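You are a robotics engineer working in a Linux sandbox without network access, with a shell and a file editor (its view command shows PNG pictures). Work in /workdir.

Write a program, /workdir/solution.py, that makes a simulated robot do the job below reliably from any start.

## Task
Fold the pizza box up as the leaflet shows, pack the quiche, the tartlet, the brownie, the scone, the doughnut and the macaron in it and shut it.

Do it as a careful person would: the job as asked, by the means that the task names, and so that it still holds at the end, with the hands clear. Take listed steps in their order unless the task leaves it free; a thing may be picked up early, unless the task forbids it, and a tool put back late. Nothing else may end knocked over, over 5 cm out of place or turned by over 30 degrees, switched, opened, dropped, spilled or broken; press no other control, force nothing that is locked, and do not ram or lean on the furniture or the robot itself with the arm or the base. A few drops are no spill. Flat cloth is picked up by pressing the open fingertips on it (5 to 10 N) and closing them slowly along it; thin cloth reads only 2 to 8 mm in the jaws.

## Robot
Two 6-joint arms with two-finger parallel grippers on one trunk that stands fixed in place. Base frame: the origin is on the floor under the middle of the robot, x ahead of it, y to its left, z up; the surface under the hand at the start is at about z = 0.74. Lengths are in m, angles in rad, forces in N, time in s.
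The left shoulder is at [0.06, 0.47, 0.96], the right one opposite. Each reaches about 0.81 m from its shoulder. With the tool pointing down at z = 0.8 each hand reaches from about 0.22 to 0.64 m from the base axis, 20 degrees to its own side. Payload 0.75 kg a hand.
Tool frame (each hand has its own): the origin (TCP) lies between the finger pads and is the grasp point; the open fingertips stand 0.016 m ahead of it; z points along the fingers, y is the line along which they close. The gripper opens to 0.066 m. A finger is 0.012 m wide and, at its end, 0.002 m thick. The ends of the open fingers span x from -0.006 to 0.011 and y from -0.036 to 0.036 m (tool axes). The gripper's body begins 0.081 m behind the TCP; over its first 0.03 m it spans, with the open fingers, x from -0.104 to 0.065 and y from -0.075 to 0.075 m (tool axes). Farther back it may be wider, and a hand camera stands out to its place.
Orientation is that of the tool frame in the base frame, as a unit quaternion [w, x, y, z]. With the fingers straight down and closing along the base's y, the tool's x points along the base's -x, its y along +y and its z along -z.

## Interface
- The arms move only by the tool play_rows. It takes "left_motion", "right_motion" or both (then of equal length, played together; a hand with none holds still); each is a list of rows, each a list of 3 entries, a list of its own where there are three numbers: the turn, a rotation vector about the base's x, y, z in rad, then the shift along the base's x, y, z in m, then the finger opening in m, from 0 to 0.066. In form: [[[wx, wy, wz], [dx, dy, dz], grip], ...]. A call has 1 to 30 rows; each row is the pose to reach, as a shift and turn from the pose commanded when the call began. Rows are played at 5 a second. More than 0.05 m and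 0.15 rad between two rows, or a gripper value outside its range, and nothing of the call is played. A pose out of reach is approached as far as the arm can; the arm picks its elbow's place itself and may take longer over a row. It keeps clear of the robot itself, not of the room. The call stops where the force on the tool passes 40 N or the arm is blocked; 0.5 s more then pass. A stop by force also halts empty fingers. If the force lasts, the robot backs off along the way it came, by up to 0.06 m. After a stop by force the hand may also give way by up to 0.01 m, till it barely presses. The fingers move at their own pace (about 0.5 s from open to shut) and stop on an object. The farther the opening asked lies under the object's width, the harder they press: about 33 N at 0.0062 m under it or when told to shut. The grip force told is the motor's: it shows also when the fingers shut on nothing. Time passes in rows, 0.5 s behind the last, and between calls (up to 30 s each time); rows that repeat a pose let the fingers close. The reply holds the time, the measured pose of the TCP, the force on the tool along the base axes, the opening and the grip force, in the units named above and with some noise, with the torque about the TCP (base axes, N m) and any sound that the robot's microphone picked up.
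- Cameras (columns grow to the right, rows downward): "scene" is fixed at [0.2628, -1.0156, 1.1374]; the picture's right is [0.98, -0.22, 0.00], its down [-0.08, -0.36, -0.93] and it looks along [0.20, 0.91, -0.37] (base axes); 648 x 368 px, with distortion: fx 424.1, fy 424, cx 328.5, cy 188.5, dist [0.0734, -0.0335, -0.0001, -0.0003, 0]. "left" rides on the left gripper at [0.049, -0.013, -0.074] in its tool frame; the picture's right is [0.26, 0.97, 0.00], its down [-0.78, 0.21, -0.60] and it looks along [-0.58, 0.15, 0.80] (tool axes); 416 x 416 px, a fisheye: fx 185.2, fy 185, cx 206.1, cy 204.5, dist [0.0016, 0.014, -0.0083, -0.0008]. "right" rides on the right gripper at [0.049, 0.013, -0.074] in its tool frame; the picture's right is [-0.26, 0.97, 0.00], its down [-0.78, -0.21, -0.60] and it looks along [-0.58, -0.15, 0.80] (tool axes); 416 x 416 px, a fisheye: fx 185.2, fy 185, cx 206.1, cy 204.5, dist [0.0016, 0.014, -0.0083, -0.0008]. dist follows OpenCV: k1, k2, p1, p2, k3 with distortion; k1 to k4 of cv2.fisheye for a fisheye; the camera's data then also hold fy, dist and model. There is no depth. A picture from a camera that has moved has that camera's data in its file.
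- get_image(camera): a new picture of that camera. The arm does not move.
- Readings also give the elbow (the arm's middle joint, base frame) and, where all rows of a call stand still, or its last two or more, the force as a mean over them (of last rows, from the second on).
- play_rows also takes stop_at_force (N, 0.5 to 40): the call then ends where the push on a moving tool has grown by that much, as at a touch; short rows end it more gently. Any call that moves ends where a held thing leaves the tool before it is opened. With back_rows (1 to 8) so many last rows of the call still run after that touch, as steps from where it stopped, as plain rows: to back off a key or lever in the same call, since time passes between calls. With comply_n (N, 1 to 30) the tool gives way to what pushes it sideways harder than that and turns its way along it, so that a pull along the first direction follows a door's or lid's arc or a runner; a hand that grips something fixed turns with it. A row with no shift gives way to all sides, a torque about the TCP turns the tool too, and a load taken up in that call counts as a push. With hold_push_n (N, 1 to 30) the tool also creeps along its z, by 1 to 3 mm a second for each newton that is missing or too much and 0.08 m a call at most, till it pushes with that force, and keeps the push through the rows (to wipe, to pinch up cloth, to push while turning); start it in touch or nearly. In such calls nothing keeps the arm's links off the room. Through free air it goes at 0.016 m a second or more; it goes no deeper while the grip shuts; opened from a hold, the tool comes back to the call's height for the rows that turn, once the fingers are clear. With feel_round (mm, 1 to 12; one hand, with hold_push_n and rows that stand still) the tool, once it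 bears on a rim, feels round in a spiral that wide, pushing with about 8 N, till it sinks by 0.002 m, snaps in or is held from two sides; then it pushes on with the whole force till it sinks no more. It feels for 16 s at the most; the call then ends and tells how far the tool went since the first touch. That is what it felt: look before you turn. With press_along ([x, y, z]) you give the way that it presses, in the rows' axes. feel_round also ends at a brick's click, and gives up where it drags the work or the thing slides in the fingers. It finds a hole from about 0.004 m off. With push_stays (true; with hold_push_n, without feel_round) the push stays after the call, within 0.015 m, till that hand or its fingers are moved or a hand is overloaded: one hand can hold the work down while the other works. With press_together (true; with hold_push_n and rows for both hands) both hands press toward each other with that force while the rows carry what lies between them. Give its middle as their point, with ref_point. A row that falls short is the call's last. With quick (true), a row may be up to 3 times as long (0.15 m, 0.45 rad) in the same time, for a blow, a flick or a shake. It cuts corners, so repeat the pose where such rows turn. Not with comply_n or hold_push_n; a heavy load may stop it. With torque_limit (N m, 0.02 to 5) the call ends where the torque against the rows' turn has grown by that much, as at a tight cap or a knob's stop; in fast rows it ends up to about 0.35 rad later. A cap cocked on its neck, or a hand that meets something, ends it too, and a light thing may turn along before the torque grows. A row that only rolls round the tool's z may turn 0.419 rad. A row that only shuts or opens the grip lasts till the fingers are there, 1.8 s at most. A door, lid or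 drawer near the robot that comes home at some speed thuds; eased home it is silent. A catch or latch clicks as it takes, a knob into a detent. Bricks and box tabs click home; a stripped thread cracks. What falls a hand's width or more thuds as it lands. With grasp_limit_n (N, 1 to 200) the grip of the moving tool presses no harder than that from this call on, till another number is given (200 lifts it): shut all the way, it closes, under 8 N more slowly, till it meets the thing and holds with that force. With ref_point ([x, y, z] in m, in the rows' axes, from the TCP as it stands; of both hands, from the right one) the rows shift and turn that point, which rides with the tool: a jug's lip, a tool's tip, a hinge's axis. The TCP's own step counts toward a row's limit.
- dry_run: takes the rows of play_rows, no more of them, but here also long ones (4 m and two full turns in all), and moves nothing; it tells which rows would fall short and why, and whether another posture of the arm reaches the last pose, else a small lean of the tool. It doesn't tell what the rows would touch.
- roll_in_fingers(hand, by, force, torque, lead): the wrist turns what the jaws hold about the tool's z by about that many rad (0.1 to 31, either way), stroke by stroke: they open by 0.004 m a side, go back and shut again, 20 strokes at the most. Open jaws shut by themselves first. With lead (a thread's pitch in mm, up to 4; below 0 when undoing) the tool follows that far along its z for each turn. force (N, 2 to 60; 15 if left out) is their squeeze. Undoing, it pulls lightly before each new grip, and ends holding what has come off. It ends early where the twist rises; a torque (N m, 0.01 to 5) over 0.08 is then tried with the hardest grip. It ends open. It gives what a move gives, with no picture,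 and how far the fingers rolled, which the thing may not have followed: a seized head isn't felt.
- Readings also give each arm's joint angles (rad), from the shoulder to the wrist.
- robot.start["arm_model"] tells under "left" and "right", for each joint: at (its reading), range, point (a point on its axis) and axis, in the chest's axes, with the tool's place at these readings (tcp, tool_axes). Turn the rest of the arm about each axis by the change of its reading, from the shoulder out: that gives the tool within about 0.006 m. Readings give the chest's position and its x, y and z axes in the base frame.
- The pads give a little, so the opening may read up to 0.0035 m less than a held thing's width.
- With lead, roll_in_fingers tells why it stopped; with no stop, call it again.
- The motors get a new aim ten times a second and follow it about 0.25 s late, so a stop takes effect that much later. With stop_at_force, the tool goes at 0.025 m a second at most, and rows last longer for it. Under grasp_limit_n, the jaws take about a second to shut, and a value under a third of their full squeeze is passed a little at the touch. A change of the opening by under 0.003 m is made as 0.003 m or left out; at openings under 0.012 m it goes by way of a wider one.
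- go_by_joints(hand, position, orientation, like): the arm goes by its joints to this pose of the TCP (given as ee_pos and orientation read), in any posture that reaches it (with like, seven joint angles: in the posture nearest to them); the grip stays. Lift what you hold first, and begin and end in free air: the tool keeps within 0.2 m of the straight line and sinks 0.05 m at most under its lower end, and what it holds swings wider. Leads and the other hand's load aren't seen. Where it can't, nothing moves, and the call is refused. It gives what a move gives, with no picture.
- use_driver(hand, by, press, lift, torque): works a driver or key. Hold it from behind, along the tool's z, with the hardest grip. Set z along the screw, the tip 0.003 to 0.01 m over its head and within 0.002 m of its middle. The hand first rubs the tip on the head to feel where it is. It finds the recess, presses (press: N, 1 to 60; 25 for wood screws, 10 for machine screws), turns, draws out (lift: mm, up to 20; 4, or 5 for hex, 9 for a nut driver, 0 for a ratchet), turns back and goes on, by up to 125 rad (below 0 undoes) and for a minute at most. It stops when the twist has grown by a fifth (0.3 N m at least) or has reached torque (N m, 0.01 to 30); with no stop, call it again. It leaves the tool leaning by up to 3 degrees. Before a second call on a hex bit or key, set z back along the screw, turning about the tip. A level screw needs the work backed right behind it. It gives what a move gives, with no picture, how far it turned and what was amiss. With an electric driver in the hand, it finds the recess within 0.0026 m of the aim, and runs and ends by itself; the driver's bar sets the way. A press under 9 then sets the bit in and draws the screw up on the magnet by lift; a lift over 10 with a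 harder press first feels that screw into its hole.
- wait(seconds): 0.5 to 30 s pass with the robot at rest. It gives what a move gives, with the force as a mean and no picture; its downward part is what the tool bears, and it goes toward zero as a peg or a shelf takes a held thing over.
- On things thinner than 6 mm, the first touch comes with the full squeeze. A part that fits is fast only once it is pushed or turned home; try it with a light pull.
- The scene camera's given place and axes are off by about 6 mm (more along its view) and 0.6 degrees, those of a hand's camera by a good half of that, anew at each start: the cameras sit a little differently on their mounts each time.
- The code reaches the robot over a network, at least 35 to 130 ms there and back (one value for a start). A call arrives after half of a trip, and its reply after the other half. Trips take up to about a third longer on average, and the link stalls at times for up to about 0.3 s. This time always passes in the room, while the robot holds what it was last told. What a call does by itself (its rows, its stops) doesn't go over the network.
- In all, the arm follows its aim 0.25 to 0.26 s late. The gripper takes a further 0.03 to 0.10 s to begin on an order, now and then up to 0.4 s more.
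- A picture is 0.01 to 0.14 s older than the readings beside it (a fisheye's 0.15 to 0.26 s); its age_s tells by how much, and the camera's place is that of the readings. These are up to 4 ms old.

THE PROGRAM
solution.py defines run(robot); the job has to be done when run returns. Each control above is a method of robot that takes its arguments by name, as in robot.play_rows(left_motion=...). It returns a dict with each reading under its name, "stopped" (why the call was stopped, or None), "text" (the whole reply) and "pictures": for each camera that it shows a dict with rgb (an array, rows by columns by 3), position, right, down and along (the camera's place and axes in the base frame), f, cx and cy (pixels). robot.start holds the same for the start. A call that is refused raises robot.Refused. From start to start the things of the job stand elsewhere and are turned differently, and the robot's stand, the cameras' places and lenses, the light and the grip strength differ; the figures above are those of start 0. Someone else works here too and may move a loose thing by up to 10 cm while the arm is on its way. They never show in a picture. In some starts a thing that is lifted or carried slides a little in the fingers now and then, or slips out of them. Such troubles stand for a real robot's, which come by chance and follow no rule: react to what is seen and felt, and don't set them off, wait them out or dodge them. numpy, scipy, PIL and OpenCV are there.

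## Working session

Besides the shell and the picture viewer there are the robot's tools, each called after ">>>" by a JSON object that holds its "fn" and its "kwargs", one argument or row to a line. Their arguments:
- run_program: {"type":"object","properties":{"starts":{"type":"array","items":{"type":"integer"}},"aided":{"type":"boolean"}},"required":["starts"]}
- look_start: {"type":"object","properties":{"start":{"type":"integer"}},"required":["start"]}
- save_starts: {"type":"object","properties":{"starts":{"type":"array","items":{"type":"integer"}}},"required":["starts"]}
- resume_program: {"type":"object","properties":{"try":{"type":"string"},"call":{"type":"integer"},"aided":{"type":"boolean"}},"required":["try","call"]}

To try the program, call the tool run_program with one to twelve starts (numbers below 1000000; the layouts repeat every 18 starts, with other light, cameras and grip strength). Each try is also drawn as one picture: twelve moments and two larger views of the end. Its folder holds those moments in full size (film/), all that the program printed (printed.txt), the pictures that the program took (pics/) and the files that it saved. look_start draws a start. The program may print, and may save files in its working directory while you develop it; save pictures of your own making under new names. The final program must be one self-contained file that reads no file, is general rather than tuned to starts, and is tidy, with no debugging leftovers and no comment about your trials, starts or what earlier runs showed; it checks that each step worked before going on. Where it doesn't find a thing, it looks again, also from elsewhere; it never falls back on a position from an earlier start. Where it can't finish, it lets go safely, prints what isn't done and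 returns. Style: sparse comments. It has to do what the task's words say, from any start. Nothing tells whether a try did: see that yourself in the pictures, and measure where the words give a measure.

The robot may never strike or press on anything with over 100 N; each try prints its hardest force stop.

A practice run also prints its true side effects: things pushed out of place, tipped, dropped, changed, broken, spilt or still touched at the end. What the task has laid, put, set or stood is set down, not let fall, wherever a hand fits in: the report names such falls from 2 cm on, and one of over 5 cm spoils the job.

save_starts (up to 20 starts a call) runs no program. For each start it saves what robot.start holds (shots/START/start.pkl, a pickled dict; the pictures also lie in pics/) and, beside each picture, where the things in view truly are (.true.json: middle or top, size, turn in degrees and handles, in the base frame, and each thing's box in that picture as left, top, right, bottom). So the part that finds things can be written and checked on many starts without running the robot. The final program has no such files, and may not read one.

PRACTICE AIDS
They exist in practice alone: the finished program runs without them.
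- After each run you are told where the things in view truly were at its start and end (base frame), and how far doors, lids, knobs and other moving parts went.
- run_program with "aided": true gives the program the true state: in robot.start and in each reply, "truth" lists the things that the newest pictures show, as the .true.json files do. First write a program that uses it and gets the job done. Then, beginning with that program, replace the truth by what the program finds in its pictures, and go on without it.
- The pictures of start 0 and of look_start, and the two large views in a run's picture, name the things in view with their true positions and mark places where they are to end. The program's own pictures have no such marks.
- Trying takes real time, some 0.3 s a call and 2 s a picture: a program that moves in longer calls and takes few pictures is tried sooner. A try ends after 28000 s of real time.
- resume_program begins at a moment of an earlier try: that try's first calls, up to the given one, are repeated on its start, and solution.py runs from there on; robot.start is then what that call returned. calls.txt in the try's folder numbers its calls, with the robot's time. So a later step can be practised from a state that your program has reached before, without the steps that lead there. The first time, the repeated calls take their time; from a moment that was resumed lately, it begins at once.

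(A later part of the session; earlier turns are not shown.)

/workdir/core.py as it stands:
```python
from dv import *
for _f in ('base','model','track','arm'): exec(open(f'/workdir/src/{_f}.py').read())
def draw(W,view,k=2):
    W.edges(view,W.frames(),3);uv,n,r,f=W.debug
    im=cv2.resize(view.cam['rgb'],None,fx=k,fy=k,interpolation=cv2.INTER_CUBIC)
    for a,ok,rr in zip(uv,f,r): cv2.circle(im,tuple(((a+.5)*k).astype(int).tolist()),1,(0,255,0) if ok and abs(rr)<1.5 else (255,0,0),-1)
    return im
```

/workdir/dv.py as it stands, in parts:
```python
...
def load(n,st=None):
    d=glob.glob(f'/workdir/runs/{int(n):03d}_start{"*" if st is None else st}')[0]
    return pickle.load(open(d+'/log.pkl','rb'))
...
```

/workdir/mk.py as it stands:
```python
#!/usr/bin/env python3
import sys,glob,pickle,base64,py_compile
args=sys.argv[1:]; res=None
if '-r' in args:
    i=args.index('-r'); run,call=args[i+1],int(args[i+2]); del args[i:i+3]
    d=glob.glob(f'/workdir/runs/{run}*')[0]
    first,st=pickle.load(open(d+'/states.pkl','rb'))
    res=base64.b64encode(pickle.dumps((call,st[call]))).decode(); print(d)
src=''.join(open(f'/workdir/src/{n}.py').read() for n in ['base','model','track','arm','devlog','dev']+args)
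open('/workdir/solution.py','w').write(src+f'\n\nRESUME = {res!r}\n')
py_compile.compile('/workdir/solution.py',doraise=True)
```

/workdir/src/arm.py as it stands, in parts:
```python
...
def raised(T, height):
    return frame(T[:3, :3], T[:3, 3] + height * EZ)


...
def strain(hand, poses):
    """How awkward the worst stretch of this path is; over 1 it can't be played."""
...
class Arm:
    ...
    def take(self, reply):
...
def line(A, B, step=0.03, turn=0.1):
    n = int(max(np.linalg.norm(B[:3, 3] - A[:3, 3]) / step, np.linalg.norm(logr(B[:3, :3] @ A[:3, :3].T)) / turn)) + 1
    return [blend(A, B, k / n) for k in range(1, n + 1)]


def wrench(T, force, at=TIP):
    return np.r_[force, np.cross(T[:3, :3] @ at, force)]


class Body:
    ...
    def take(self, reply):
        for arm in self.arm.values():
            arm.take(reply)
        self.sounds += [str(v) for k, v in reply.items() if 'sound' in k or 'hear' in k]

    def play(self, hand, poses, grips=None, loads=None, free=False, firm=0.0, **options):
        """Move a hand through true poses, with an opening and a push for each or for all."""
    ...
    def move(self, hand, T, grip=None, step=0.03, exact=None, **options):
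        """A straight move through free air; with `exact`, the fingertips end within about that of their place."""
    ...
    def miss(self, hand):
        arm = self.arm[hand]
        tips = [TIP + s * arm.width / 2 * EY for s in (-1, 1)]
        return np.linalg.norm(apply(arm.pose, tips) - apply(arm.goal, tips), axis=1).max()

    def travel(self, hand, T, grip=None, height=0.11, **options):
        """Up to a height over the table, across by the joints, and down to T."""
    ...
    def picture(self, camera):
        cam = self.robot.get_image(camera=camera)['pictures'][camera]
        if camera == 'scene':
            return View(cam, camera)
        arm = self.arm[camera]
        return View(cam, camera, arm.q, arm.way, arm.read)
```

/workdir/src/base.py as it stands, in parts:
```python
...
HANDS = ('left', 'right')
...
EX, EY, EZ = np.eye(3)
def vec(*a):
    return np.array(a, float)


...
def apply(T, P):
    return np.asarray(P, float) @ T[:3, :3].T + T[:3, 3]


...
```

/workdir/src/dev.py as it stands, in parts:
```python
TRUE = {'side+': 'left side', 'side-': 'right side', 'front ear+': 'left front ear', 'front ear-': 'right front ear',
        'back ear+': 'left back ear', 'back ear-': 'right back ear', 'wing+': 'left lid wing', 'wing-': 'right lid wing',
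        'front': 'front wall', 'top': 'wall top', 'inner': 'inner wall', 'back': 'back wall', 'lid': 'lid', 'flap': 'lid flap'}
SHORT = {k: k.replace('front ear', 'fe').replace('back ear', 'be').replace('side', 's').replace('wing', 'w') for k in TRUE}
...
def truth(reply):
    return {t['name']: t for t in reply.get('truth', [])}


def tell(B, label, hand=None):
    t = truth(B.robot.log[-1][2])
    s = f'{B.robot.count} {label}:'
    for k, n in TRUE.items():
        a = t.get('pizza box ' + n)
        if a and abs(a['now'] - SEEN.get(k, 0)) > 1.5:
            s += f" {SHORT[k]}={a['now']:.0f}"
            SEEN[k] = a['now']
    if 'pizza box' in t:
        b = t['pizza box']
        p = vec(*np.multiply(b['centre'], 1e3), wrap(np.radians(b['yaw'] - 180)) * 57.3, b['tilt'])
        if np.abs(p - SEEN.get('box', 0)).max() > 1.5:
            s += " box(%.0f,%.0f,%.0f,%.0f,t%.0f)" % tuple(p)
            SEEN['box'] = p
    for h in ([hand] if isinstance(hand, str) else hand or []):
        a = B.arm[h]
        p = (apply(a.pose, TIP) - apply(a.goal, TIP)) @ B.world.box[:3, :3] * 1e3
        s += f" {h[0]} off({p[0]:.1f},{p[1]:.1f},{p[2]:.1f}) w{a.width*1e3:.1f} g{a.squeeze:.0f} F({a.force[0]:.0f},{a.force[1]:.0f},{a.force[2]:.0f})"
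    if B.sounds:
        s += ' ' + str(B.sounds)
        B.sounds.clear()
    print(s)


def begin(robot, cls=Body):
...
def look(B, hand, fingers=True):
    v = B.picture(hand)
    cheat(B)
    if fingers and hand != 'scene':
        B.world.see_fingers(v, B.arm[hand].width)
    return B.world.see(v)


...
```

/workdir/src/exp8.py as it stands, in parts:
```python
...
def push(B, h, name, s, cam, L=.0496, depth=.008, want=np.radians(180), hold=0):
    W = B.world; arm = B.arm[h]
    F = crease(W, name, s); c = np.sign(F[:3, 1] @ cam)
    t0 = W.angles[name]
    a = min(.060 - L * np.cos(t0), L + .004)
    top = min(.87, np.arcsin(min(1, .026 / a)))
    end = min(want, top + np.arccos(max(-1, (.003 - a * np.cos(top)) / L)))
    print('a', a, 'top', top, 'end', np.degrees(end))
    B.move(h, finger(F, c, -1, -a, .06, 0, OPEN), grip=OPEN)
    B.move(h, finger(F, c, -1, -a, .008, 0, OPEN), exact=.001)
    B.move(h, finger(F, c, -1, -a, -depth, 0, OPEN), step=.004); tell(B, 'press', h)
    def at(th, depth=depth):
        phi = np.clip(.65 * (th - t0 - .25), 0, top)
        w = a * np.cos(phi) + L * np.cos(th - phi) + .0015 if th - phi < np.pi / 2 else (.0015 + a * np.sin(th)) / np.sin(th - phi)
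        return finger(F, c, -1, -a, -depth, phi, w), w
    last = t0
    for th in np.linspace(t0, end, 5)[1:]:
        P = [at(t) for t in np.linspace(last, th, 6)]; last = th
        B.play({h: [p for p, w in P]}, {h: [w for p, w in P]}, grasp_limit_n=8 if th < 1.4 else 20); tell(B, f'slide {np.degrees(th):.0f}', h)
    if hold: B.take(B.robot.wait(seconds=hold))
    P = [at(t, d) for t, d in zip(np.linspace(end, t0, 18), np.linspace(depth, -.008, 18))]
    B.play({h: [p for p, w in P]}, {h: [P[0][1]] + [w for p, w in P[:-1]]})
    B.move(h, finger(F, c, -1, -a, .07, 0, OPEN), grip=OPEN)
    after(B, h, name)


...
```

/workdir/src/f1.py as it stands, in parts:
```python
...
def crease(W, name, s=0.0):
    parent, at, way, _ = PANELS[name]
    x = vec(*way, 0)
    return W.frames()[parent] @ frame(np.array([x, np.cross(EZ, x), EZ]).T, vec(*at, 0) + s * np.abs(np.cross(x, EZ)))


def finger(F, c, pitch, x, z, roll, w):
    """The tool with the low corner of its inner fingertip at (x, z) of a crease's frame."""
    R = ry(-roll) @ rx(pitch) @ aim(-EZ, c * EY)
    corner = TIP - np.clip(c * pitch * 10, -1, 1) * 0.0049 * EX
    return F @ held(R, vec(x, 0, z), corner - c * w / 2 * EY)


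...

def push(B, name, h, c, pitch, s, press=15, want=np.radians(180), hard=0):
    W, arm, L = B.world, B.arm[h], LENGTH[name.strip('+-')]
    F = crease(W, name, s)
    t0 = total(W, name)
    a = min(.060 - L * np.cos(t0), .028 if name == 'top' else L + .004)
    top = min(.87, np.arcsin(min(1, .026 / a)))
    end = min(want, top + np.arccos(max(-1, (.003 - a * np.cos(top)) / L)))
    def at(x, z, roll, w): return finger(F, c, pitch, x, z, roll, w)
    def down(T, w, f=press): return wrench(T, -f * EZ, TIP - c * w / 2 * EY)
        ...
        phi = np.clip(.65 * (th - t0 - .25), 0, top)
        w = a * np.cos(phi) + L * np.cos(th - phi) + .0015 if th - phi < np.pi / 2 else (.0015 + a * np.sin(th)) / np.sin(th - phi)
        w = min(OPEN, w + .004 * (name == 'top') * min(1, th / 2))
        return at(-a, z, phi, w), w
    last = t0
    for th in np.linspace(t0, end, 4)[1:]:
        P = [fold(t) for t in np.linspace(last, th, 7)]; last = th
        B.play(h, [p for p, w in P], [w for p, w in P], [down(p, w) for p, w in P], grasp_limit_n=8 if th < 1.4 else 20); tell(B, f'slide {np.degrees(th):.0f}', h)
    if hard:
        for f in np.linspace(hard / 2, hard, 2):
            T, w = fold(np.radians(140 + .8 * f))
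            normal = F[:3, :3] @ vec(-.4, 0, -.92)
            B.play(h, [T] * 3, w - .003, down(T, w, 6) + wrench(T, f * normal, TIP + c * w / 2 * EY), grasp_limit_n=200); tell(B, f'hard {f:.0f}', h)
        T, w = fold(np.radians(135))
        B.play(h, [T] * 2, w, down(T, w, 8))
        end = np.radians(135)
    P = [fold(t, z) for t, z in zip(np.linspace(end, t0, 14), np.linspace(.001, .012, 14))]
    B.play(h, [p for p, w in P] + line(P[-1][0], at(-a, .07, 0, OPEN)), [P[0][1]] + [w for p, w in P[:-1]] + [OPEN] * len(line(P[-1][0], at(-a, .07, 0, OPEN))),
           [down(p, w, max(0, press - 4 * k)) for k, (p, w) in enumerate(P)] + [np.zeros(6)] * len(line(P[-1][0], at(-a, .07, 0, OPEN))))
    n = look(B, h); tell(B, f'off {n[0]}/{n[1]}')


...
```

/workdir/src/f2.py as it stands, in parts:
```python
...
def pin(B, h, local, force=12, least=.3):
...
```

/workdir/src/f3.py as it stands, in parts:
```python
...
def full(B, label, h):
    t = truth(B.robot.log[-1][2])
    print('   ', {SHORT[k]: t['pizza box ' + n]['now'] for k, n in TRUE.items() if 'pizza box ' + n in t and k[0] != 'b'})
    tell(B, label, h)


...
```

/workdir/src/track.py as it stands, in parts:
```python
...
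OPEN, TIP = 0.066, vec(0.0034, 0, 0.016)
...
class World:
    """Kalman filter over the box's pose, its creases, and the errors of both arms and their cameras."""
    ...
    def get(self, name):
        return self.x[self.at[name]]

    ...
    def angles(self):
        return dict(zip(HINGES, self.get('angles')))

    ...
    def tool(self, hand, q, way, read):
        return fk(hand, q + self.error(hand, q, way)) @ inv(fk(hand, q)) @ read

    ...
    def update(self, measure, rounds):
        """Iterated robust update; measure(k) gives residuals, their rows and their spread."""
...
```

View /workdir/v/a.png

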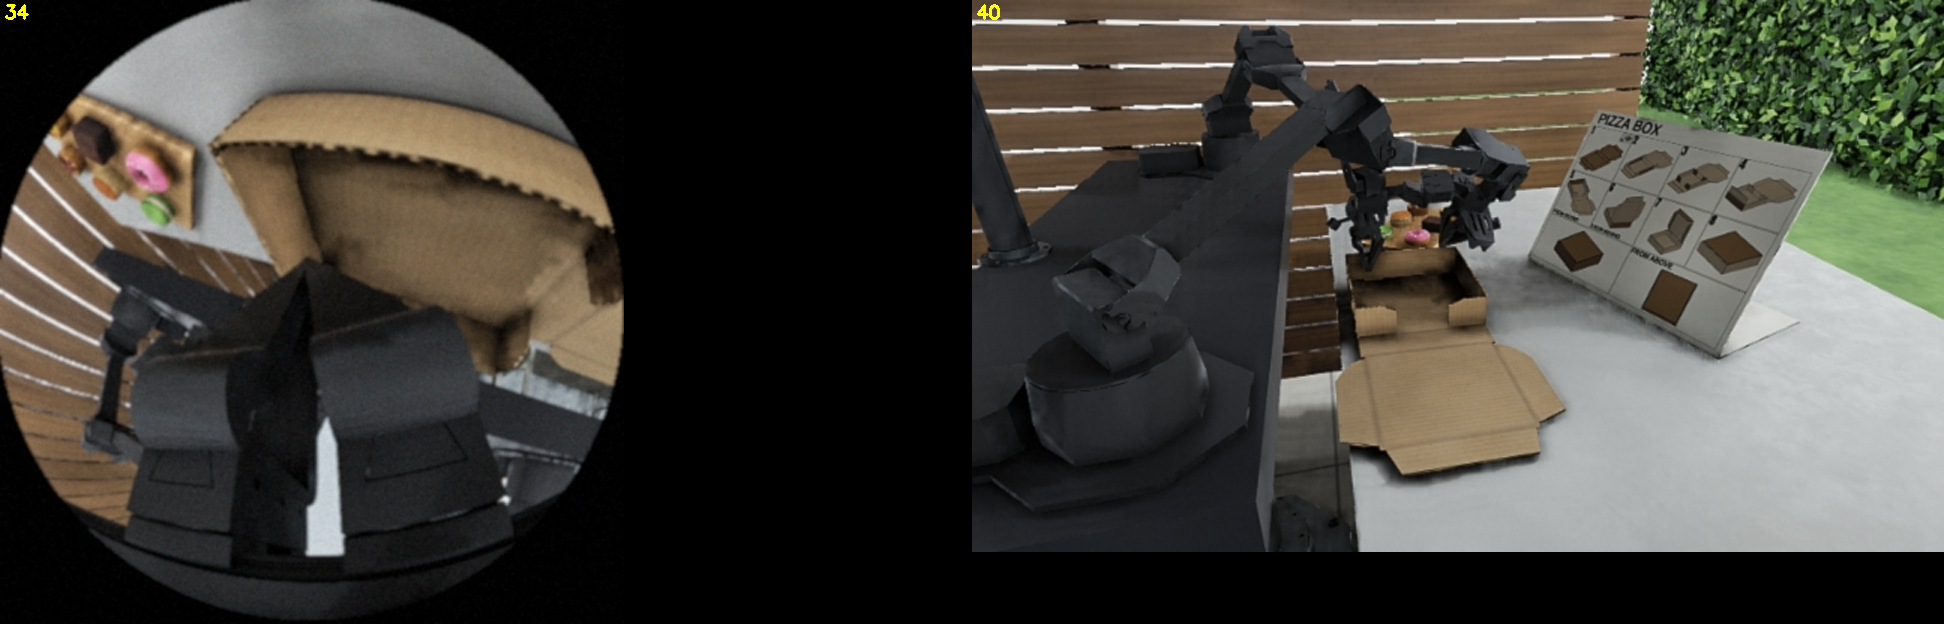

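```bash
cd /workdir; cat > t5.py <<'E'
from core import *
L=load(26)
for i in (39,40):
  print(L[i][0])
  for t in L[i][2]['truth']:
    if 'pizza' in t['name']: print({k:v for k,v in t.items() if k not in('box','moves','shut_open','axis')})
first,st=pickle.load(open(glob.glob('runs/026*')[0]+'/states.pkl','rb'))
s=pickle.loads(st[290]); W=World(); vars(W).update(s['world'])
for h in HANDS:
    a=s['arm'][h]; T=W.tool(h,a['q'],a['way'],a['read']); print(h,apply(T,[TIP-.0049*EX,TIP+.0049*EX]),T[:3,:3].T.round(2).tolist())
print(W.get('box'))
E
python3 t5.py | cut -c1-260
```

```text
play_rows
{'name': 'pizza box', 'centre': [0.372, -0.128, 0.744], 'size': [0.193, 0.203, 0.003], 'yaw': -179.0, 'tilt': 2, 'foot_top_z': [0.74, 0.749]}
{'name': 'pizza box inside', 'top': [0.372, -0.13, 0.746], 'size': [0.166, 0.166], 'yaw': -179.0}
{'name': 'pizza box right front ear', 'centre': [0.304, -0.031, 0.772], 'handles': [[0.326, -0.031, 0.768]], 'pivot': [0.274, -0.031, 0.773], 'now': 90.0}
{'name': 'pizza box left front ear', 'centre': [0.439, -0.03, 0.768], 'handles': [[0.416, -0.03, 0.759]], 'pivot': [0.469, -0.029, 0.767], 'now': 90.0}
{'name': 'pizza box inner wall', 'centre': [0.372, -0.033, 0.773], 'handles': [[0.371, -0.033, 0.756]], 'pivot': [0.372, -0.033, 0.798], 'now': 119.4}
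{'name': 'pizza box front wall', 'centre': [0.372, -0.027, 0.77], 'pivot': [0.371, -0.027, 0.744], 'now': 90.5}
{'name': 'pizza box wall top', 'centre': [0.372, -0.03, 0.796], 'pivot': [0.372, -0.027, 0.794], 'now': 60.1}
{'name': 'pizza box left side', 'centre': [0.47, -0.128, 0.767], 'pivot': [0.468, -0.128, 0.741], 'now': 88.4}
{'name': 'pizza box right side', 'centre': [0.275, -0.129, 0.773], 'pivot': [0.275, -0.129, 0.747], 'now': 88.5}
{'name': 'pizza box left back ear', 'centre': [0.443, -0.226, 0.768], 'handles': [[0.421, -0.227, 0.759]], 'pivot': [0.471, -0.226, 0.767], 'now': 89.4}
get_image
{'name': 'pizza box', 'centre': [0.372, -0.128, 0.744], 'size': [0.193, 0.203, 0.003], 'yaw': -179.0, 'tilt': 2, 'foot_top_z': [0.74, 0.749]}
{'name': 'pizza box inside', 'top': [0.372, -0.13, 0.746], 'size': [0.166, 0.166], 'yaw': -179.0}
{'name': 'pizza box right front ear', 'centre': [0.304, -0.031, 0.772], 'handles': [[0.326, -0.031, 0.768]], 'pivot': [0.274, -0.031, 0.773], 'now': 90.0}
{'name': 'pizza box left front ear', 'centre': [0.439, -0.03, 0.768], 'handles': [[0.416, -0.03, 0.759]], 'pivot': [0.469, -0.029, 0.767], 'now': 90.0}
{'name': 'pizza box inner wall', 'centre': [0.372, -0.033, 0.773], 'handles': [[0.371, -0.033, 0.756]], 'pivot': [0.372, -0.033, 0.798], 'now': 119.3}
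{'name': 'pizza box front wall', 'centre': [0.372, -0.027, 0.77], 'pivot': [0.371, -0.027, 0.744], 'now': 90.5}
{'name': 'pizza box wall top', 'centre': [0.372, -0.03, 0.796], 'pivot': [0.372, -0.027, 0.794], 'now': 60.1}
{'name': 'pizza box left side', 'centre': [0.47, -0.128, 0.767], 'pivot': [0.468, -0.128, 0.741], 'now': 88.4}
{'name': 'pizza box right side', 'centre': [0.275, -0.129, 0.773], 'pivot': [0.275, -0.129, 0.747], 'now': 88.5}
{'name': 'pizza box left back ear', 'centre': [0.443, -0.226, 0.768], 'handles': [[0.421, -0.227, 0.759]], 'pivot': [0.471, -0.226, 0.767], 'now': 89.4}
left [[ 0.3158 -0.0333  0.7629]
 [ 0.306  -0.0333  0.7628]] [[-1.0, 0.0, -0.0], [0.0, 1.0, 0.02], [0.0, 0.02, -1.0]]
right [[ 0.4339 -0.0373  0.7967]
 [ 0.4425 -0.0347  0.7929]] [[0.88, 0.27, -0.39], [0.04, -0.86, -0.51], [-0.47, 0.44, -0.77]]
[ 0.3689 -0.13    0.0116]
```

```bash
cd /workdir; cat > src/e18.py <<'E'


def job(robot):
    B = begin(robot); W = B.world; h = 'right'; arm = B.arm[h]; L = B.arm['left']
    T = arm.goal; l0 = L.goal
    B.play('left', [raised(l0, -.008)] * 3, .014); full(B, 'loose', 'left')
    for f in (12, 24, 34):
        B.play(h, [T] * 3, 0.0, wrench(T, -f * EZ)); full(B, f'down {f}', h)
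    for w in (.018, .012, .009, .014):
        B.play('left', [L.goal] * 3, w); full(B, f'w {w}', HANDS)
    B.picture('right')
    B.play(h, [raised(arm.goal, .004)] + line(arm.goal, raised(arm.goal, .06)), free=True)
    B.play('left', [L.goal] * 4, OPEN); full(B, 'open', 'left')
E
./mk.py f1 f2 f3 e18 -r 026 287
```

```text
/workdir/runs/026_start15
```

>>> {"fn": "resume_program", "kwargs": {
  "try": "026_start15",
  "call": 287,
  "aided": true
}}

```text
start 15: the program ran to its end; ended at 426 s after 11 calls; force stops 0; side effects: tartbox inner is still touched; picture: runs/027_start15/film.png
truly, at the start (base frame, m): pizza box middle [0.385, -0.156, 0.741], turned -178.0 degrees; quiche middle [0.52, 0.246, 0.759], turned 143.0 degrees; pizza box inside top [0.385, -0.158, 0.743], turned -178.0 degrees; tartlet middle [0.454, 0.294, 0.759], turned 143.0 degrees; brownie middle [0.471, 0.18, 0.76], turned 143.0 degrees; scone middle [0.405, 0.229, 0.763], turned 143.0 degrees; doughnut middle [0.422, 0.114, 0.761], turned 143.0 degrees; macaron middle [0.356, 0.163, 0.761], turned 143.0 degrees; pastry board middle [0.438, 0.204, 0.745], turned 143.0 degrees; pizza box right front ear middle [0.26, -0.033, 0.741], turned to -0.0 degrees (shut 90.0, open 0.0); pizza box right side middle [0.263, -0.16, 0.741], turned to 0.0 degrees (shut 90.0, open 0.0); pizza box front wall middle [0.381, -0.03, 0.741], turned to -0.0 degrees (shut 90.0, open 0.0); pizza box inner wall middle [0.379, 0.027, 0.741], turned to 0.0 degrees (shut 90.0, open 0.0); pizza box wall top middle [0.38, -0.001, 0.741], turned to -0.0 degrees (shut 90.0, open 0.0); pizza box right back ear middle [0.267, -0.286, 0.741], turned to 0.0 degrees (shut 90.0, open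 0.0); pizza box left front ear middle [0.503, -0.026, 0.741], turned to -0.0 degrees (shut 90.0, open 0.0)
truly, at the end (base frame, m): pizza box middle [0.384, -0.125, 0.741], turned -176.0 degrees; quiche middle [0.52, 0.246, 0.759], turned 143.0 degrees; pizza box inside top [0.384, -0.127, 0.743], turned -176.0 degrees; tartlet middle [0.454, 0.294, 0.759], turned 143.0 degrees; brownie middle [0.471, 0.18, 0.76], turned 143.0 degrees; scone middle [0.405, 0.229, 0.763], turned 143.0 degrees; doughnut middle [0.422, 0.114, 0.761], turned 143.0 degrees; macaron middle [0.356, 0.163, 0.761], turned 143.0 degrees; pizza box right front ear middle [0.309, -0.031, 0.768], turned to 89.2 degrees (shut 90.0, open 0.0); pizza box inner wall middle [0.379, -0.042, 0.78], turned to 97.8 degrees (shut 90.0, open 0.0); pizza box wall top middle [0.377, -0.022, 0.794], turned to 38.4 degrees (shut 90.0, open 0.0); pizza box front wall middle [0.377, -0.022, 0.767], turned to 86.0 degrees (shut 90.0, open 0.0); pizza box right side middle [0.286, -0.131, 0.767], turned to 87.2 degrees (shut 90.0, open 0.0); pizza box left front ear middle [0.446, -0.022, 0.768], turned to 89.2 degrees (shut 90.0, open 0.0); pizza box left side middle [0.481, -0.119, 0.767], turned to 87.2 degrees (shut 90.0, open 0.0); pizza box right back ear middle [0.321, -0.228, 0.768], turned to 89.0 degrees (shut 90.0, open 0.0)
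truly, parts that move: pizza box right front ear turns from 90 (shut) to 0 (open) degrees: -0 at the start, -0 to 107.1 on the way, 89.2 at the end; pizza box right side turns from 90 (shut) to 0 (open) degrees: 0 at the start, 0 to 88.5 on the way, 87.2 at the end; pizza box front wall turns from 90 (shut) to 0 (open) degrees: -0 at the start, -0 to 91.1 on the way, 86 at the end; pizza box inner wall turns from 90 (shut) to 0 (open) degrees: 0 at the start, 0 to 129.7 on the way, 97.8 at the end; pizza box wall top turns from 90 (shut) to 0 (open) degrees: -0 at the start, -0 to 59.2 on the way, 38.4 at the end; pizza box right back ear turns from 90 (shut) to 0 (open) degrees: 0 at the start, 0 to 89.2 on the way, 89 at the end; pizza box left front ear turns from 90 (shut) to 0 (open) degrees: -0 at the start, -0 to 92.6 on the way, 89.2 at the end; pizza box back wall turns from 90 (shut) to 0 (open) degrees: 0.1 at the start, 0 to 1.6 on the way, 0.6 at the end
    {'s+': 87.7, 's-': 87.8, 'fe+': 89.8, 'fe-': 89.8, 'front': 90.3, 'top': 49.9, 'inner': 120.8}
288 loose: s+=88 s-=88 fe+=90 fe-=90 be+=89 be-=89 front=90 top=50 inner=121 box(376,-128,742,2,t0) l off(-4.7,-6.8,12.1) w13.2 g4 F(-4,6,3)
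    {'s+': 87.7, 's-': 87.8, 'fe+': 89.8, 'fe-': 89.8, 'front': 90.3, 'top': 50.0, 'inner': 120.8}
289 down 12: r off(-1.0,-4.9,-11.7) w0.0 g18 F(0,-0,2)
    {'s+': 87.7, 's-': 87.8, 'fe+': 89.8, 'fe-': 89.8, 'front': 90.3, 'top': 50.0, 'inner': 120.8}
290 down 24: r off(-5.6,-12.7,-31.1) w0.0 g18 F(0,0,2)
    {'s+': 87.7, 's-': 87.8, 'fe+': 89.9, 'fe-': 89.9, 'front': 90.4, 'top': 50.0, 'inner': 120.8}
291 down 34: box(378,-129,741,2,t0) r off(-6.3,-12.9,-32.4) w0.0 g18 F(2,2,11)
    {'s+': 87.7, 's-': 87.7, 'fe+': 89.8, 'fe-': 89.8, 'front': 90.4, 'top': 50.1, 'inner': 121.2}
292 w 0.018: l off(-1.4,-7.1,6.4) w18.7 g1 F(2,-6,2) r off(-6.3,-12.9,-32.4) w0.0 g18 F(2,2,12)
stopped: stopped in row 3 (left hand): the held thing left the tool; the commanded pose is now the measured one
    {'s+': 87.7, 's-': 87.8, 'fe+': 89.9, 'fe-': 89.9, 'front': 90.5, 'top': 54.6, 'inner': 120.7}
293 w 0.012: top=55 box(376,-126,743,0,t1) l off(0.0,0.0,0.0) w11.4 g5 F(-2,2,-0) r off(-6.1,-12.5,-32.4) w0.0 g18 F(2,2,12)
stopped: stopped in row 3 (left hand): the held thing left the tool; the commanded pose is now the measured one
    {'s+': 87.8, 's-': 87.8, 'fe+': 90.0, 'fe-': 90.0, 'front': 90.5, 'top': 56.9, 'inner': 120.4}
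294 w 0.009: top=57 box(377,-128,744,1,t2) l off(0.0,0.0,0.0) w10.1 g5 F(-1,1,-2) r off(-5.5,-12.6,-32.3) w0.0 g18 F(3,1,2)
    {'s+': 87.5, 's-': 87.5, 'fe+': 90.0, 'fe-': 90.0, 'front': 90.5, 'top': 52.0, 'inner': 123.0}
295 w 0.014: top=52 inner=123 box(379,-130,743,1,t1) l off(1.1,-2.9,3.4) w10.4 g13 F(1,-1,-1) r off(-5.7,-12.4,-32.1) w0.0 g18 F(-2,-1,1)
    {'s+': 87.2, 's-': 87.2, 'fe+': 89.2, 'fe-': 89.2, 'front': 86.0, 'top': 38.4, 'inner': 97.8}
298 open: front=86 top=38 inner=98 box(384,-125,741,4,t0) l off(1.6,-3.5,5.3) w66.0 g0 F(3,-5,1)
```

```bash
cd /workdir; python3 - <<'E'
s=open('src/f1.py').read()
s=s.replace("want=np.radians(180), hard=0):","want=np.radians(180), hard=0, hold=0):")
s=s.replace("    if hard:\n","    if hold:\n        B.take(B.robot.wait(seconds=hold)); tell(B, f'held {hold}', h)\n    if hard:\n")
s=s.replace("zip(np.linspace(end, t0, 14), np.linspace(.001, .012, 14))]","zip(np.linspace(end, t0 - .1, 14), [.001] * 12 + [.003, .008])]")
s=s.replace("max(0, press - 4 * k))","np.interp(k, [0, 2, 10, 13], [press, 9, 9, 0]))")
open('src/f1.py','w').write(s)
E
cat > src/e19.py <<'E'


def job(robot):
    B = begin(robot); W = B.world
    for hold in (10, 30, 30):
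        push(B, 'side-', 'right', 1, 0, 0, want=np.radians(146), hold=hold)
        print(truth(B.robot.log[-1][2]).get('pizza box right side', {}).get('now'))
    B.take(B.robot.wait(seconds=30)); B.picture('right')
    print(truth(B.robot.log[-1][2]).get('pizza box right side', {}).get('now'))
E
./mk.py f1 f2 f3 e19 -r 013 39
```

```text
/workdir/runs/013_start15
```

>>> {"fn": "resume_program", "kwargs": {
  "try": "013_start15",
  "call": 39,
  "aided": true
}}

```text
start 15: the program ran to its end; ended at 208 s after 30 calls; force stops 0; side effects: none; picture: runs/028_start15/film.png
truly, at the start (base frame, m): pizza box middle [0.385, -0.156, 0.741], turned -178.0 degrees; quiche middle [0.52, 0.246, 0.759], turned 143.0 degrees; pizza box inside top [0.385, -0.158, 0.743], turned -178.0 degrees; tartlet middle [0.454, 0.294, 0.759], turned 143.0 degrees; brownie middle [0.471, 0.18, 0.76], turned 143.0 degrees; scone middle [0.405, 0.229, 0.763], turned 143.0 degrees; doughnut middle [0.422, 0.114, 0.761], turned 143.0 degrees; macaron middle [0.356, 0.163, 0.761], turned 143.0 degrees; pastry board middle [0.438, 0.204, 0.745], turned 143.0 degrees; pizza box right front ear middle [0.26, -0.033, 0.741], turned to -0.0 degrees (shut 90.0, open 0.0); pizza box right side middle [0.263, -0.16, 0.741], turned to 0.0 degrees (shut 90.0, open 0.0); pizza box front wall middle [0.381, -0.03, 0.741], turned to -0.0 degrees (shut 90.0, open 0.0); pizza box inner wall middle [0.379, 0.027, 0.741], turned to 0.0 degrees (shut 90.0, open 0.0); pizza box wall top middle [0.38, -0.001, 0.741], turned to -0.0 degrees (shut 90.0, open 0.0); pizza box right back ear middle [0.267, -0.286, 0.741], turned to 0.0 degrees (shut 90.0, open 0.0); pizza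 box left front ear middle [0.503, -0.026, 0.741], turned to -0.0 degrees (shut 90.0, open 0.0)
truly, at the end (base frame, m): pizza box middle [0.417, -0.153, 0.741], turned -180.0 degrees; quiche middle [0.52, 0.246, 0.759], turned 143.0 degrees; pizza box inside top [0.417, -0.155, 0.743], turned -180.0 degrees; tartlet middle [0.454, 0.294, 0.759], turned 143.0 degrees; brownie middle [0.471, 0.18, 0.76], turned 143.0 degrees; scone middle [0.405, 0.229, 0.763], turned 143.0 degrees; doughnut middle [0.422, 0.114, 0.761], turned 143.0 degrees; macaron middle [0.356, 0.163, 0.761], turned 143.0 degrees; pizza box right side middle [0.316, -0.153, 0.766], turned to 79.4 degrees (shut 90.0, open 0.0); pizza box right front ear middle [0.315, -0.026, 0.766], turned to -1.0 degrees (shut 90.0, open 0.0); pizza box right back ear middle [0.316, -0.28, 0.766], turned to -1.0 degrees (shut 90.0, open 0.0); pizza box front wall middle [0.417, -0.026, 0.742], turned to 0.0 degrees (shut 90.0, open 0.0); pizza box back wall middle [0.417, -0.28, 0.741], turned to -0.0 degrees (shut 90.0, open 0.0); pizza box wall top middle [0.417, 0.002, 0.742], turned to -0.0 degrees (shut 90.0, open 0.0); pizza box inner wall middle [0.417, 0.03, 0.742], turned to -0.0 degrees (shut 90.0, open 0.0); pizza box left side middle [0.539, -0.153, 0.742], turned to 0.1 degrees (shut 90.0, open 0.0)
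truly, parts that move: pizza box right front ear turns from 90 (shut) to 0 (open) degrees: -0 at the start, -4.5 to -0 on the way, -1 at the end; pizza box right side turns from 90 (shut) to 0 (open) degrees: 0 at the start, 0 to 136.7 on the way, 79.4 at the end; pizza box front wall turns from 90 (shut) to 0 (open) degrees: -0 at the start, -0 to 0.1 on the way, 0 at the end; pizza box inner wall turns from 90 (shut) to 0 (open) degrees: 0 at the start, 0 to 0 on the way, -0 at the end; pizza box wall top turns from 90 (shut) to 0 (open) degrees: -0 at the start, -0 to -0 on the way, -0 at the end; pizza box right back ear turns from 90 (shut) to 0 (open) degrees: 0 at the start, -4.5 to 0 on the way, -1 at the end; pizza box left front ear turns from 90 (shut) to 0 (open) degrees: -0 at the start, -0 to -0 on the way, -0 at the end; pizza box back wall turns from 90 (shut) to 0 (open) degrees: 0 at the start, 0 to 0.1 on the way, -0 at the end
43 press a=0.047 end=146: s-=78 box(411,-155,741,1,t0) r off(1.0,-0.9,2.3) w65.5 g0 F(-2,-4,24)
44 slide 98: s-=88 r off(-2.8,0.0,1.0) w48.3 g0 F(-4,-2,19)
45 slide 122: s-=112 r off(-2.4,0.2,1.1) w41.8 g0 F(-4,-2,19)
46 slide 146: s-=136 fe-=-2 be-=-2 r off(-2.8,0.5,1.6) w31.0 g3 F(-4,-2,18)
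47 held 10: r off(-2.6,0.5,1.6) w30.7 g2 F(-4,-2,18)
49 off 113/122: s-=79 box(413,-155,741,0,t0)
78.9
52 press a=0.048 end=146: r off(0.5,0.1,3.1) w65.0 g0 F(-3,-3,26)
53 slide 100: s-=93 r off(-0.7,-1.8,1.8) w48.4 g0 F(-3,-4,20)
54 slide 123: s-=115 r off(-1.1,-1.7,1.9) w43.1 g0 F(-3,-3,18)
55 slide 146: s-=136 r off(-1.3,-1.6,2.2) w32.7 g3 F(-4,-4,18)
56 held 30: fe-=-4 be-=-4 r off(-0.9,-1.3,2.2) w32.3 g2 F(-4,-3,19)
58 off 110/116: s-=79 fe-=-1 be-=-1 box(415,-154,741,0,t0)
79.4
61 press a=0.049 end=146: r off(0.6,0.6,3.5) w65.2 g0 F(-3,-0,23)
62 slide 100: s-=88 r off(-1.5,-1.0,1.8) w51.4 g0 F(-4,-3,21)
63 slide 123: s-=114 r off(-0.8,-0.6,2.2) w43.9 g1 F(-3,-2,18)
64 slide 146: s-=136 fe-=-3 be-=-3 r off(-1.4,-0.7,2.5) w33.4 g3 F(-3,-2,19)
65 held 30: r off(-1.1,-0.4,2.5) w33.0 g2 F(-3,-2,18)
67 off 115/124: s-=79 fe-=-1 be-=-1 box(417,-153,741,0,t0)
79.4
79.4
```

```bash
cd /workdir; cat > src/f4.py <<'E'


def along(a): return vec(np.cos(a), np.sin(a))
def outward(a): return vec(np.sin(a), -np.cos(a))


def on_inner(front, top, inner, r):
    return .05 * along(front) + .007 * along(front + top) + r * along(front + top + inner) + .0015 * outward(front + top + inner)


def straddle(W, outer, inner, fl, fu, c, pitch, s):
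    d, F = inner - outer, crease(W, 'front', s)
    w = np.linalg.norm(d)
    T = finger(F, c, pitch, *inner, -np.arctan2(d[1], -d[0]), w)
    load = sum(wrench(T, F[:3, :3] @ vec(f[0], 0, f[1]), TIP + side * c * w / 2 * EY) for f, side in ((fl, 1), (fu, -1)))
    return T, w, load


def jaws(outer, tilt, fl=(0, 0), w=OPEN):
    return vec(*outer), outer + w * vec(-np.cos(tilt), np.sin(tilt)), vec(*fl), vec(0, 0)


def raise_front(B, h):
    W, arm = B.world, B.arm[h]
    t0, i0, lean = W.angles['top'], W.angles['inner'], .42
    down = -vec(np.sin(lean), np.cos(lean))
    def first(f):
        a = f + t0 + i0
        E = on_inner(f, t0, i0, .0473)
        d = np.interp(f, [0, .5, .9], [E[1] * 0 + (on_inner(0, t0, i0, .0473)[1] - .002) / np.cos(lean), .012, .02])
        tip = E + d * down if a < np.pi / 2 - lean else on_inner(f, t0, i0, .0473 - d)
        return jaws(tip, lean, -outward(a) * np.interp(f, [0, .26, 1.5], [0, 1, 2.5]) - along(a) * np.interp(f, [0, .5, .9], [3, 2, 0]))
    def second(top):
        inner, r = np.interp(top, [t0, 1.5], [i0, .3]), np.interp(top, [t0, .8], [.027, .012])
        return jaws(on_inner(1.53, top, inner, r), np.interp(top, [t0, 1.2], [lean, .3]), -outward(1.53 + top + inner) * (.05 + .13 * top) / (r + .007))
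    start = first(0)[0]
    states = [jaws(start + (.012, .05), lean), jaws(start + (.012, .002), lean)] + [first(f) for f in np.linspace(0, 1.5, 7)] + [second(t) for t in np.linspace(t0, 1.5, 8)[1:]]
    best = min((strain(h, [straddle(W, *k, c, p, s)[0] for k in states[::2]]) + abs(p) + 5 * abs(s), c, p, s)
               for c in (-1, 1) for p in np.arange(-.6, .61, .1) for s in (0, -.015, .015))
    print('raise', np.round(best, 2))
    how = best[1:]
    B.travel(h, *straddle(W, *states[0], *how)[:2]); look(B, h); B.picture('right')
    B.move(h, *straddle(W, *states[1], *how)[:2], exact=.002); full(B, 'behind', h)
    states = states[1:]
    for k, (a, b) in enumerate(zip(states, states[1:])):
        P, ws, loads = zip(*[straddle(W, *[x + t * (y - x) for x, y in zip(a, b)], *how) for t in np.linspace(0, 1, 4)[1:]])
        B.play(h, P, ws, loads, firm=.5 * (k > 3)); full(B, f'step {k}', h)
        if B.miss(h) > .018: break
    B.take(B.robot.wait(seconds=6)); full(B, 'held', h)
    B.play(h, [straddle(W, *jaws(p, .3), *how)[0] for p in (vec(-.015, .062), vec(0, .07), vec(.02, .08), vec(.04, .09))], free=True)
    look(B, h); full(B, 'off', h)
E
python3 - <<'E'
s=open('/workdir/src/f3.py').read()
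s=s.replace("""    print('   ', {SHORT[k]: t['pizza box ' + n]['now'] for k, n in TRUE.items() if 'pizza box ' + n in t and k[0] != 'b'})
    tell(B, label, h)""","""    tell(B, label, h, .4)""")
open('/workdir/src/f3.py','w').write(s)
s=open('/workdir/src/dev.py').read()
s=s.replace("def tell(B, label, hand=None):","def tell(B, label, hand=None, least=1.5):").replace("SEEN.get(k, 0)) > 1.5:\n            s += f\" {SHORT[k]}","SEEN.get(k, 0)) > least:\n            s += f\" {SHORT[k]}")
open('/workdir/src/dev.py','w').write(s)
E
cat > src/e20.py <<'E'


def job(robot):
    B = begin(robot); W = B.world
    pin(B, 'right', (0, -.07))
    raise_front(B, 'left')
E
./mk.py f1 f2 f3 f4 e20 -r 023 199
```

```text
/workdir/runs/023_start15
```

>>> {"fn": "resume_program", "kwargs": {
  "try": "023_start15",
  "call": 199,
  "aided": true
}}

```text
start 15: the program ran to its end; ended at 330 s after 29 calls; force stops 0; side effects: tartbox is still touched; picture: runs/029_start15/film.png
truly, at the start (base frame, m): pizza box middle [0.385, -0.156, 0.741], turned -178.0 degrees; quiche middle [0.52, 0.246, 0.759], turned 143.0 degrees; pizza box inside top [0.385, -0.158, 0.743], turned -178.0 degrees; tartlet middle [0.454, 0.294, 0.759], turned 143.0 degrees; brownie middle [0.471, 0.18, 0.76], turned 143.0 degrees; scone middle [0.405, 0.229, 0.763], turned 143.0 degrees; doughnut middle [0.422, 0.114, 0.761], turned 143.0 degrees; macaron middle [0.356, 0.163, 0.761], turned 143.0 degrees; pastry board middle [0.438, 0.204, 0.745], turned 143.0 degrees; pizza box right front ear middle [0.26, -0.033, 0.741], turned to -0.0 degrees (shut 90.0, open 0.0); pizza box right side middle [0.263, -0.16, 0.741], turned to 0.0 degrees (shut 90.0, open 0.0);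 pizza box front wall middle [0.381, -0.03, 0.741], turned to -0.0 degrees (shut 90.0, open 0.0); pizza box inner wall middle [0.379, 0.027, 0.741], turned to 0.0 degrees (shut 90.0, open 0.0); pizza box wall top middle [0.38, -0.001, 0.741], turned to -0.0 degrees (shut 90.0, open 0.0); pizza box right back ear middle [0.267, -0.286, 0.741], turned to 0.0 degrees (shut 90.0, open 0.0); pizza box left front ear middle [0.503, -0.026, 0.741], turned to -0.0 degrees (shut 90.0, open 0.0)
truly, at the end (base frame, m): pizza box middle [0.383, -0.17, 0.741], turned 177.0 degrees; quiche middle [0.52, 0.246, 0.759], turned 143.0 degrees; pizza box inside top [0.383, -0.171, 0.743], turned 177.0 degrees; tartlet middle [0.454, 0.294, 0.759], turned 143.0 degrees; brownie middle [0.471, 0.18, 0.76], turned 143.0 degrees; doughnut middle [0.422, 0.114, 0.761], turned 143.0 degrees; macaron middle [0.356, 0.163, 0.761], turned 143.0 degrees; pizza box back wall middle [0.376, -0.296, 0.741], turned to 0.1 degrees (shut 90.0, open 0.0); pizza box inner wall middle [0.39, -0.027, 0.798], turned to 12.8 degrees (shut 90.0, open 0.0); pizza box left back ear middle [0.45, -0.272, 0.771], turned to 89.9 degrees (shut 90.0, open 0.0); pizza box right back ear middle [0.305, -0.264, 0.77], turned to 89.6 degrees (shut 90.0, open 0.0); pizza box wall top middle [0.39, -0.025, 0.771], turned to 53.0 degrees (shut 90.0, open 0.0); pizza box right front ear middle [0.317, -0.068, 0.77], turned to 90.7 degrees (shut 90.0, open 0.0); pizza box front wall middle [0.389, -0.047, 0.754], turned to 30.7 degrees (shut 90.0, open 0.0); pizza box left side middle [0.483, -0.175, 0.766], turned to 80.4 degrees (shut 90.0, open 0.0); pizza box right side middle [0.283, -0.165, 0.766], turned to 81.7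 degrees (shut 90.0, open 0.0)
truly, parts that move: pizza box right front ear turns from 90 (shut) to 0 (open) degrees: -0 at the start, -3.3 to 172 on the way, 90.7 at the end; pizza box right side turns from 90 (shut) to 0 (open) degrees: 0 at the start, 0 to 90.8 on the way, 81.7 at the end; pizza box front wall turns from 90 (shut) to 0 (open) degrees: -0 at the start, -0.2 to 64.1 on the way, 30.7 at the end; pizza box inner wall turns from 90 (shut) to 0 (open) degrees: 0 at the start, 0 to 28.4 on the way, 12.8 at the end; pizza box wall top turns from 90 (shut) to 0 (open) degrees: -0 at the start, -0.4 to 91.6 on the way, 53 at the end; pizza box right back ear turns from 90 (shut) to 0 (open) degrees: 0 at the start, -3.2 to 172 on the way, 89.6 at the end; pizza box left front ear turns from 90 (shut) to 0 (open) degrees: -0 at the start, -3.5 to 172 on the way, 104.6 at the end; pizza box left side turns from 90 (shut) to 0 (open) degrees: 80.1 at the start, 79.9 to 92 on the way, 80.4 at the end
206 pin tilt 0.30: s+=80 s-=82 fe+=93 fe-=91 be+=90 be-=90 box(382,-169,741,-3,t0) r off(0.0,-0.9,0.5) w0.0 g18 F(-2,0,15)
raise [ 1.17 -1.   -0.5  -0.02]
211 behind: top=8 inner=8 l off(-0.1,0.4,-0.6) w65.7 g0 F(-1,3,2)
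212 step 0: l off(-2.6,-3.0,1.1) w65.8 g0 F(-1,4,1)
213 step 1: front=8 top=14 inner=13 l off(-2.8,-2.4,-1.6) w65.9 g1 F(0,2,-3)
214 step 2: front=14 top=20 inner=18 l off(-1.4,0.8,-2.8) w66.0 g1 F(1,1,-2)
215 step 3: front=21 top=27 inner=25 l off(0.0,2.3,-0.3) w66.0 g0 F(-2,7,0)
216 step 4: front=35 top=30 inner=27 l off(1.6,0.3,3.3) w66.0 g1 F(-3,7,2)
217 step 5: front=48 top=33 l off(1.7,-1.2,3.2) w66.0 g1 F(-1,7,2)
218 step 6: front=62 inner=26 l off(1.5,-0.6,3.2) w65.8 g1 F(-0,6,3)
219 step 7: front=64 top=42 inner=28 l off(1.6,-2.0,5.1) w65.6 g0 F(-0,5,4)
220 step 8: front=56 top=63 l off(1.1,-0.2,-0.7) w65.6 g0 F(-0,6,4)
221 step 9: front=49 top=79 l off(-1.0,1.0,-5.3) w65.6 g0 F(-0,4,3)
222 step 10: fe+=94 fe-=91 front=48 top=83 l off(-0.8,1.8,-3.7) w65.6 g0 F(1,6,6)
223 step 11: fe+=100 fe-=97 front=52 top=84 inner=27 l off(0.4,0.4,-0.3) w65.3 g0 F(0,4,9)
224 step 12: fe+=105 fe-=101 front=49 top=92 inner=25 l off(-0.0,2.6,-1.3) w65.1 g0 F(0,4,11)
225 step 13: s-=88 fe-=120 front=52 l off(-1.2,1.4,1.2) w65.7 g1 F(-4,6,16)
226 held: fe-=128 front=54 inner=25 l off(-1.0,0.4,1.2) w65.5 g0 F(-3,5,15)
228 off: fe-=91 front=31 top=53 inner=13 l off(1.5,0.7,0.1) w65.7 g0 F(2,-4,-1)
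```

```bash
cd /workdir; cat >> src/f4.py <<'E'


def roll_in(B, h):
    W, arm = B.world, B.arm[h]
    t0, i0 = W.angles['top'], W.angles['inner']
    def moment(f, p): return p[0] * f[1] - p[1] * f[0]
    def on_front(front, low): return low * along(front) + .0015 * outward(front)
    def up(front, low): return jaws(on_front(front, low), np.interp(front, [.8, 1.3], [.75, .7]), -outward(front) * np.interp(front, [.55, 1.1], [0, 3.5]))
    def over(psi):
        front = np.interp(psi, [2, 2.9], [1.47, 1.55])
        top = np.interp(psi, [t0 + i0, 1.85, 3.14], [t0, 1.4, 1.55])
        low, r = np.interp(psi, [1.2, 2.1], [.038, .032]), np.interp(psi, [1.5, 2.1, 2.6], [.03, .024, .02])
        inner = on_inner(front, top, psi - top, r)
        fu = -outward(front + psi) * np.interp(psi, [t0 + i0, 1.85], [0, .17]) / r
        return on_front(front, low), inner, -outward(front) * max(0, .13 - moment(fu, inner)) / low, fu
    rise = [jaws((.075, .085), .55), jaws((.068, .010), .6), jaws((.04, .014), .75)] + [up(f, l) for f, l in zip(np.linspace(.6, 1.45, 5), np.linspace(.034, .036, 5))]
    rest = [over(p) for p in np.r_[1.1:2:.15, 2.15:3.15:.16, 3.14]]
    best = min((strain(h, [straddle(W, *k, c, p, s)[0] for k in rise[::2] + rest[::5]]) + abs(p) + 5 * abs(s), c, p, s)
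               for c in (-1, 1) for p in np.arange(-.6, .61, .1) for s in (0, -.015, .015))
    print('roll', np.round(best, 2))
    how = best[1:]
    B.travel(h, *straddle(W, *rise[0], *how)[:2]); look(B, h); B.picture('right')
    B.move(h, *straddle(W, *rise[1], *how)[:2], exact=.002); full(B, 'behind', h)
    states = rise[1:] + rest
    for k, (a, b) in enumerate(zip(states, states[1:])):
        P, ws, loads = zip(*[straddle(W, *[x + t * (y - x) for x, y in zip(a, b)], *how) for t in np.linspace(0, 1, 4)[1:]])
        B.play(h, P, ws, loads, firm=.6, grasp_limit_n=200); full(B, f'step {k} w{ws[-1] * 1e3:.0f}', h)
        if B.miss(h) > .02: break
    B.play(h, [arm.goal] * 3, 0.0, loads[-1], firm=.01); full(B, 'squeeze', h)
    B.play(h, [arm.goal] * 3, OPEN); full(B, 'open', h)
    B.move(h, raised(arm.goal, .06))
    look(B, h); full(B, 'off', h)
E
cat > src/e21.py <<'E'


def job(robot):
    B = begin(robot); W = B.world
    roll_in(B, 'left')
E
./mk.py f1 f2 f3 f4 e21 -r 029 228
```

```text
/workdir/runs/029_start15
```

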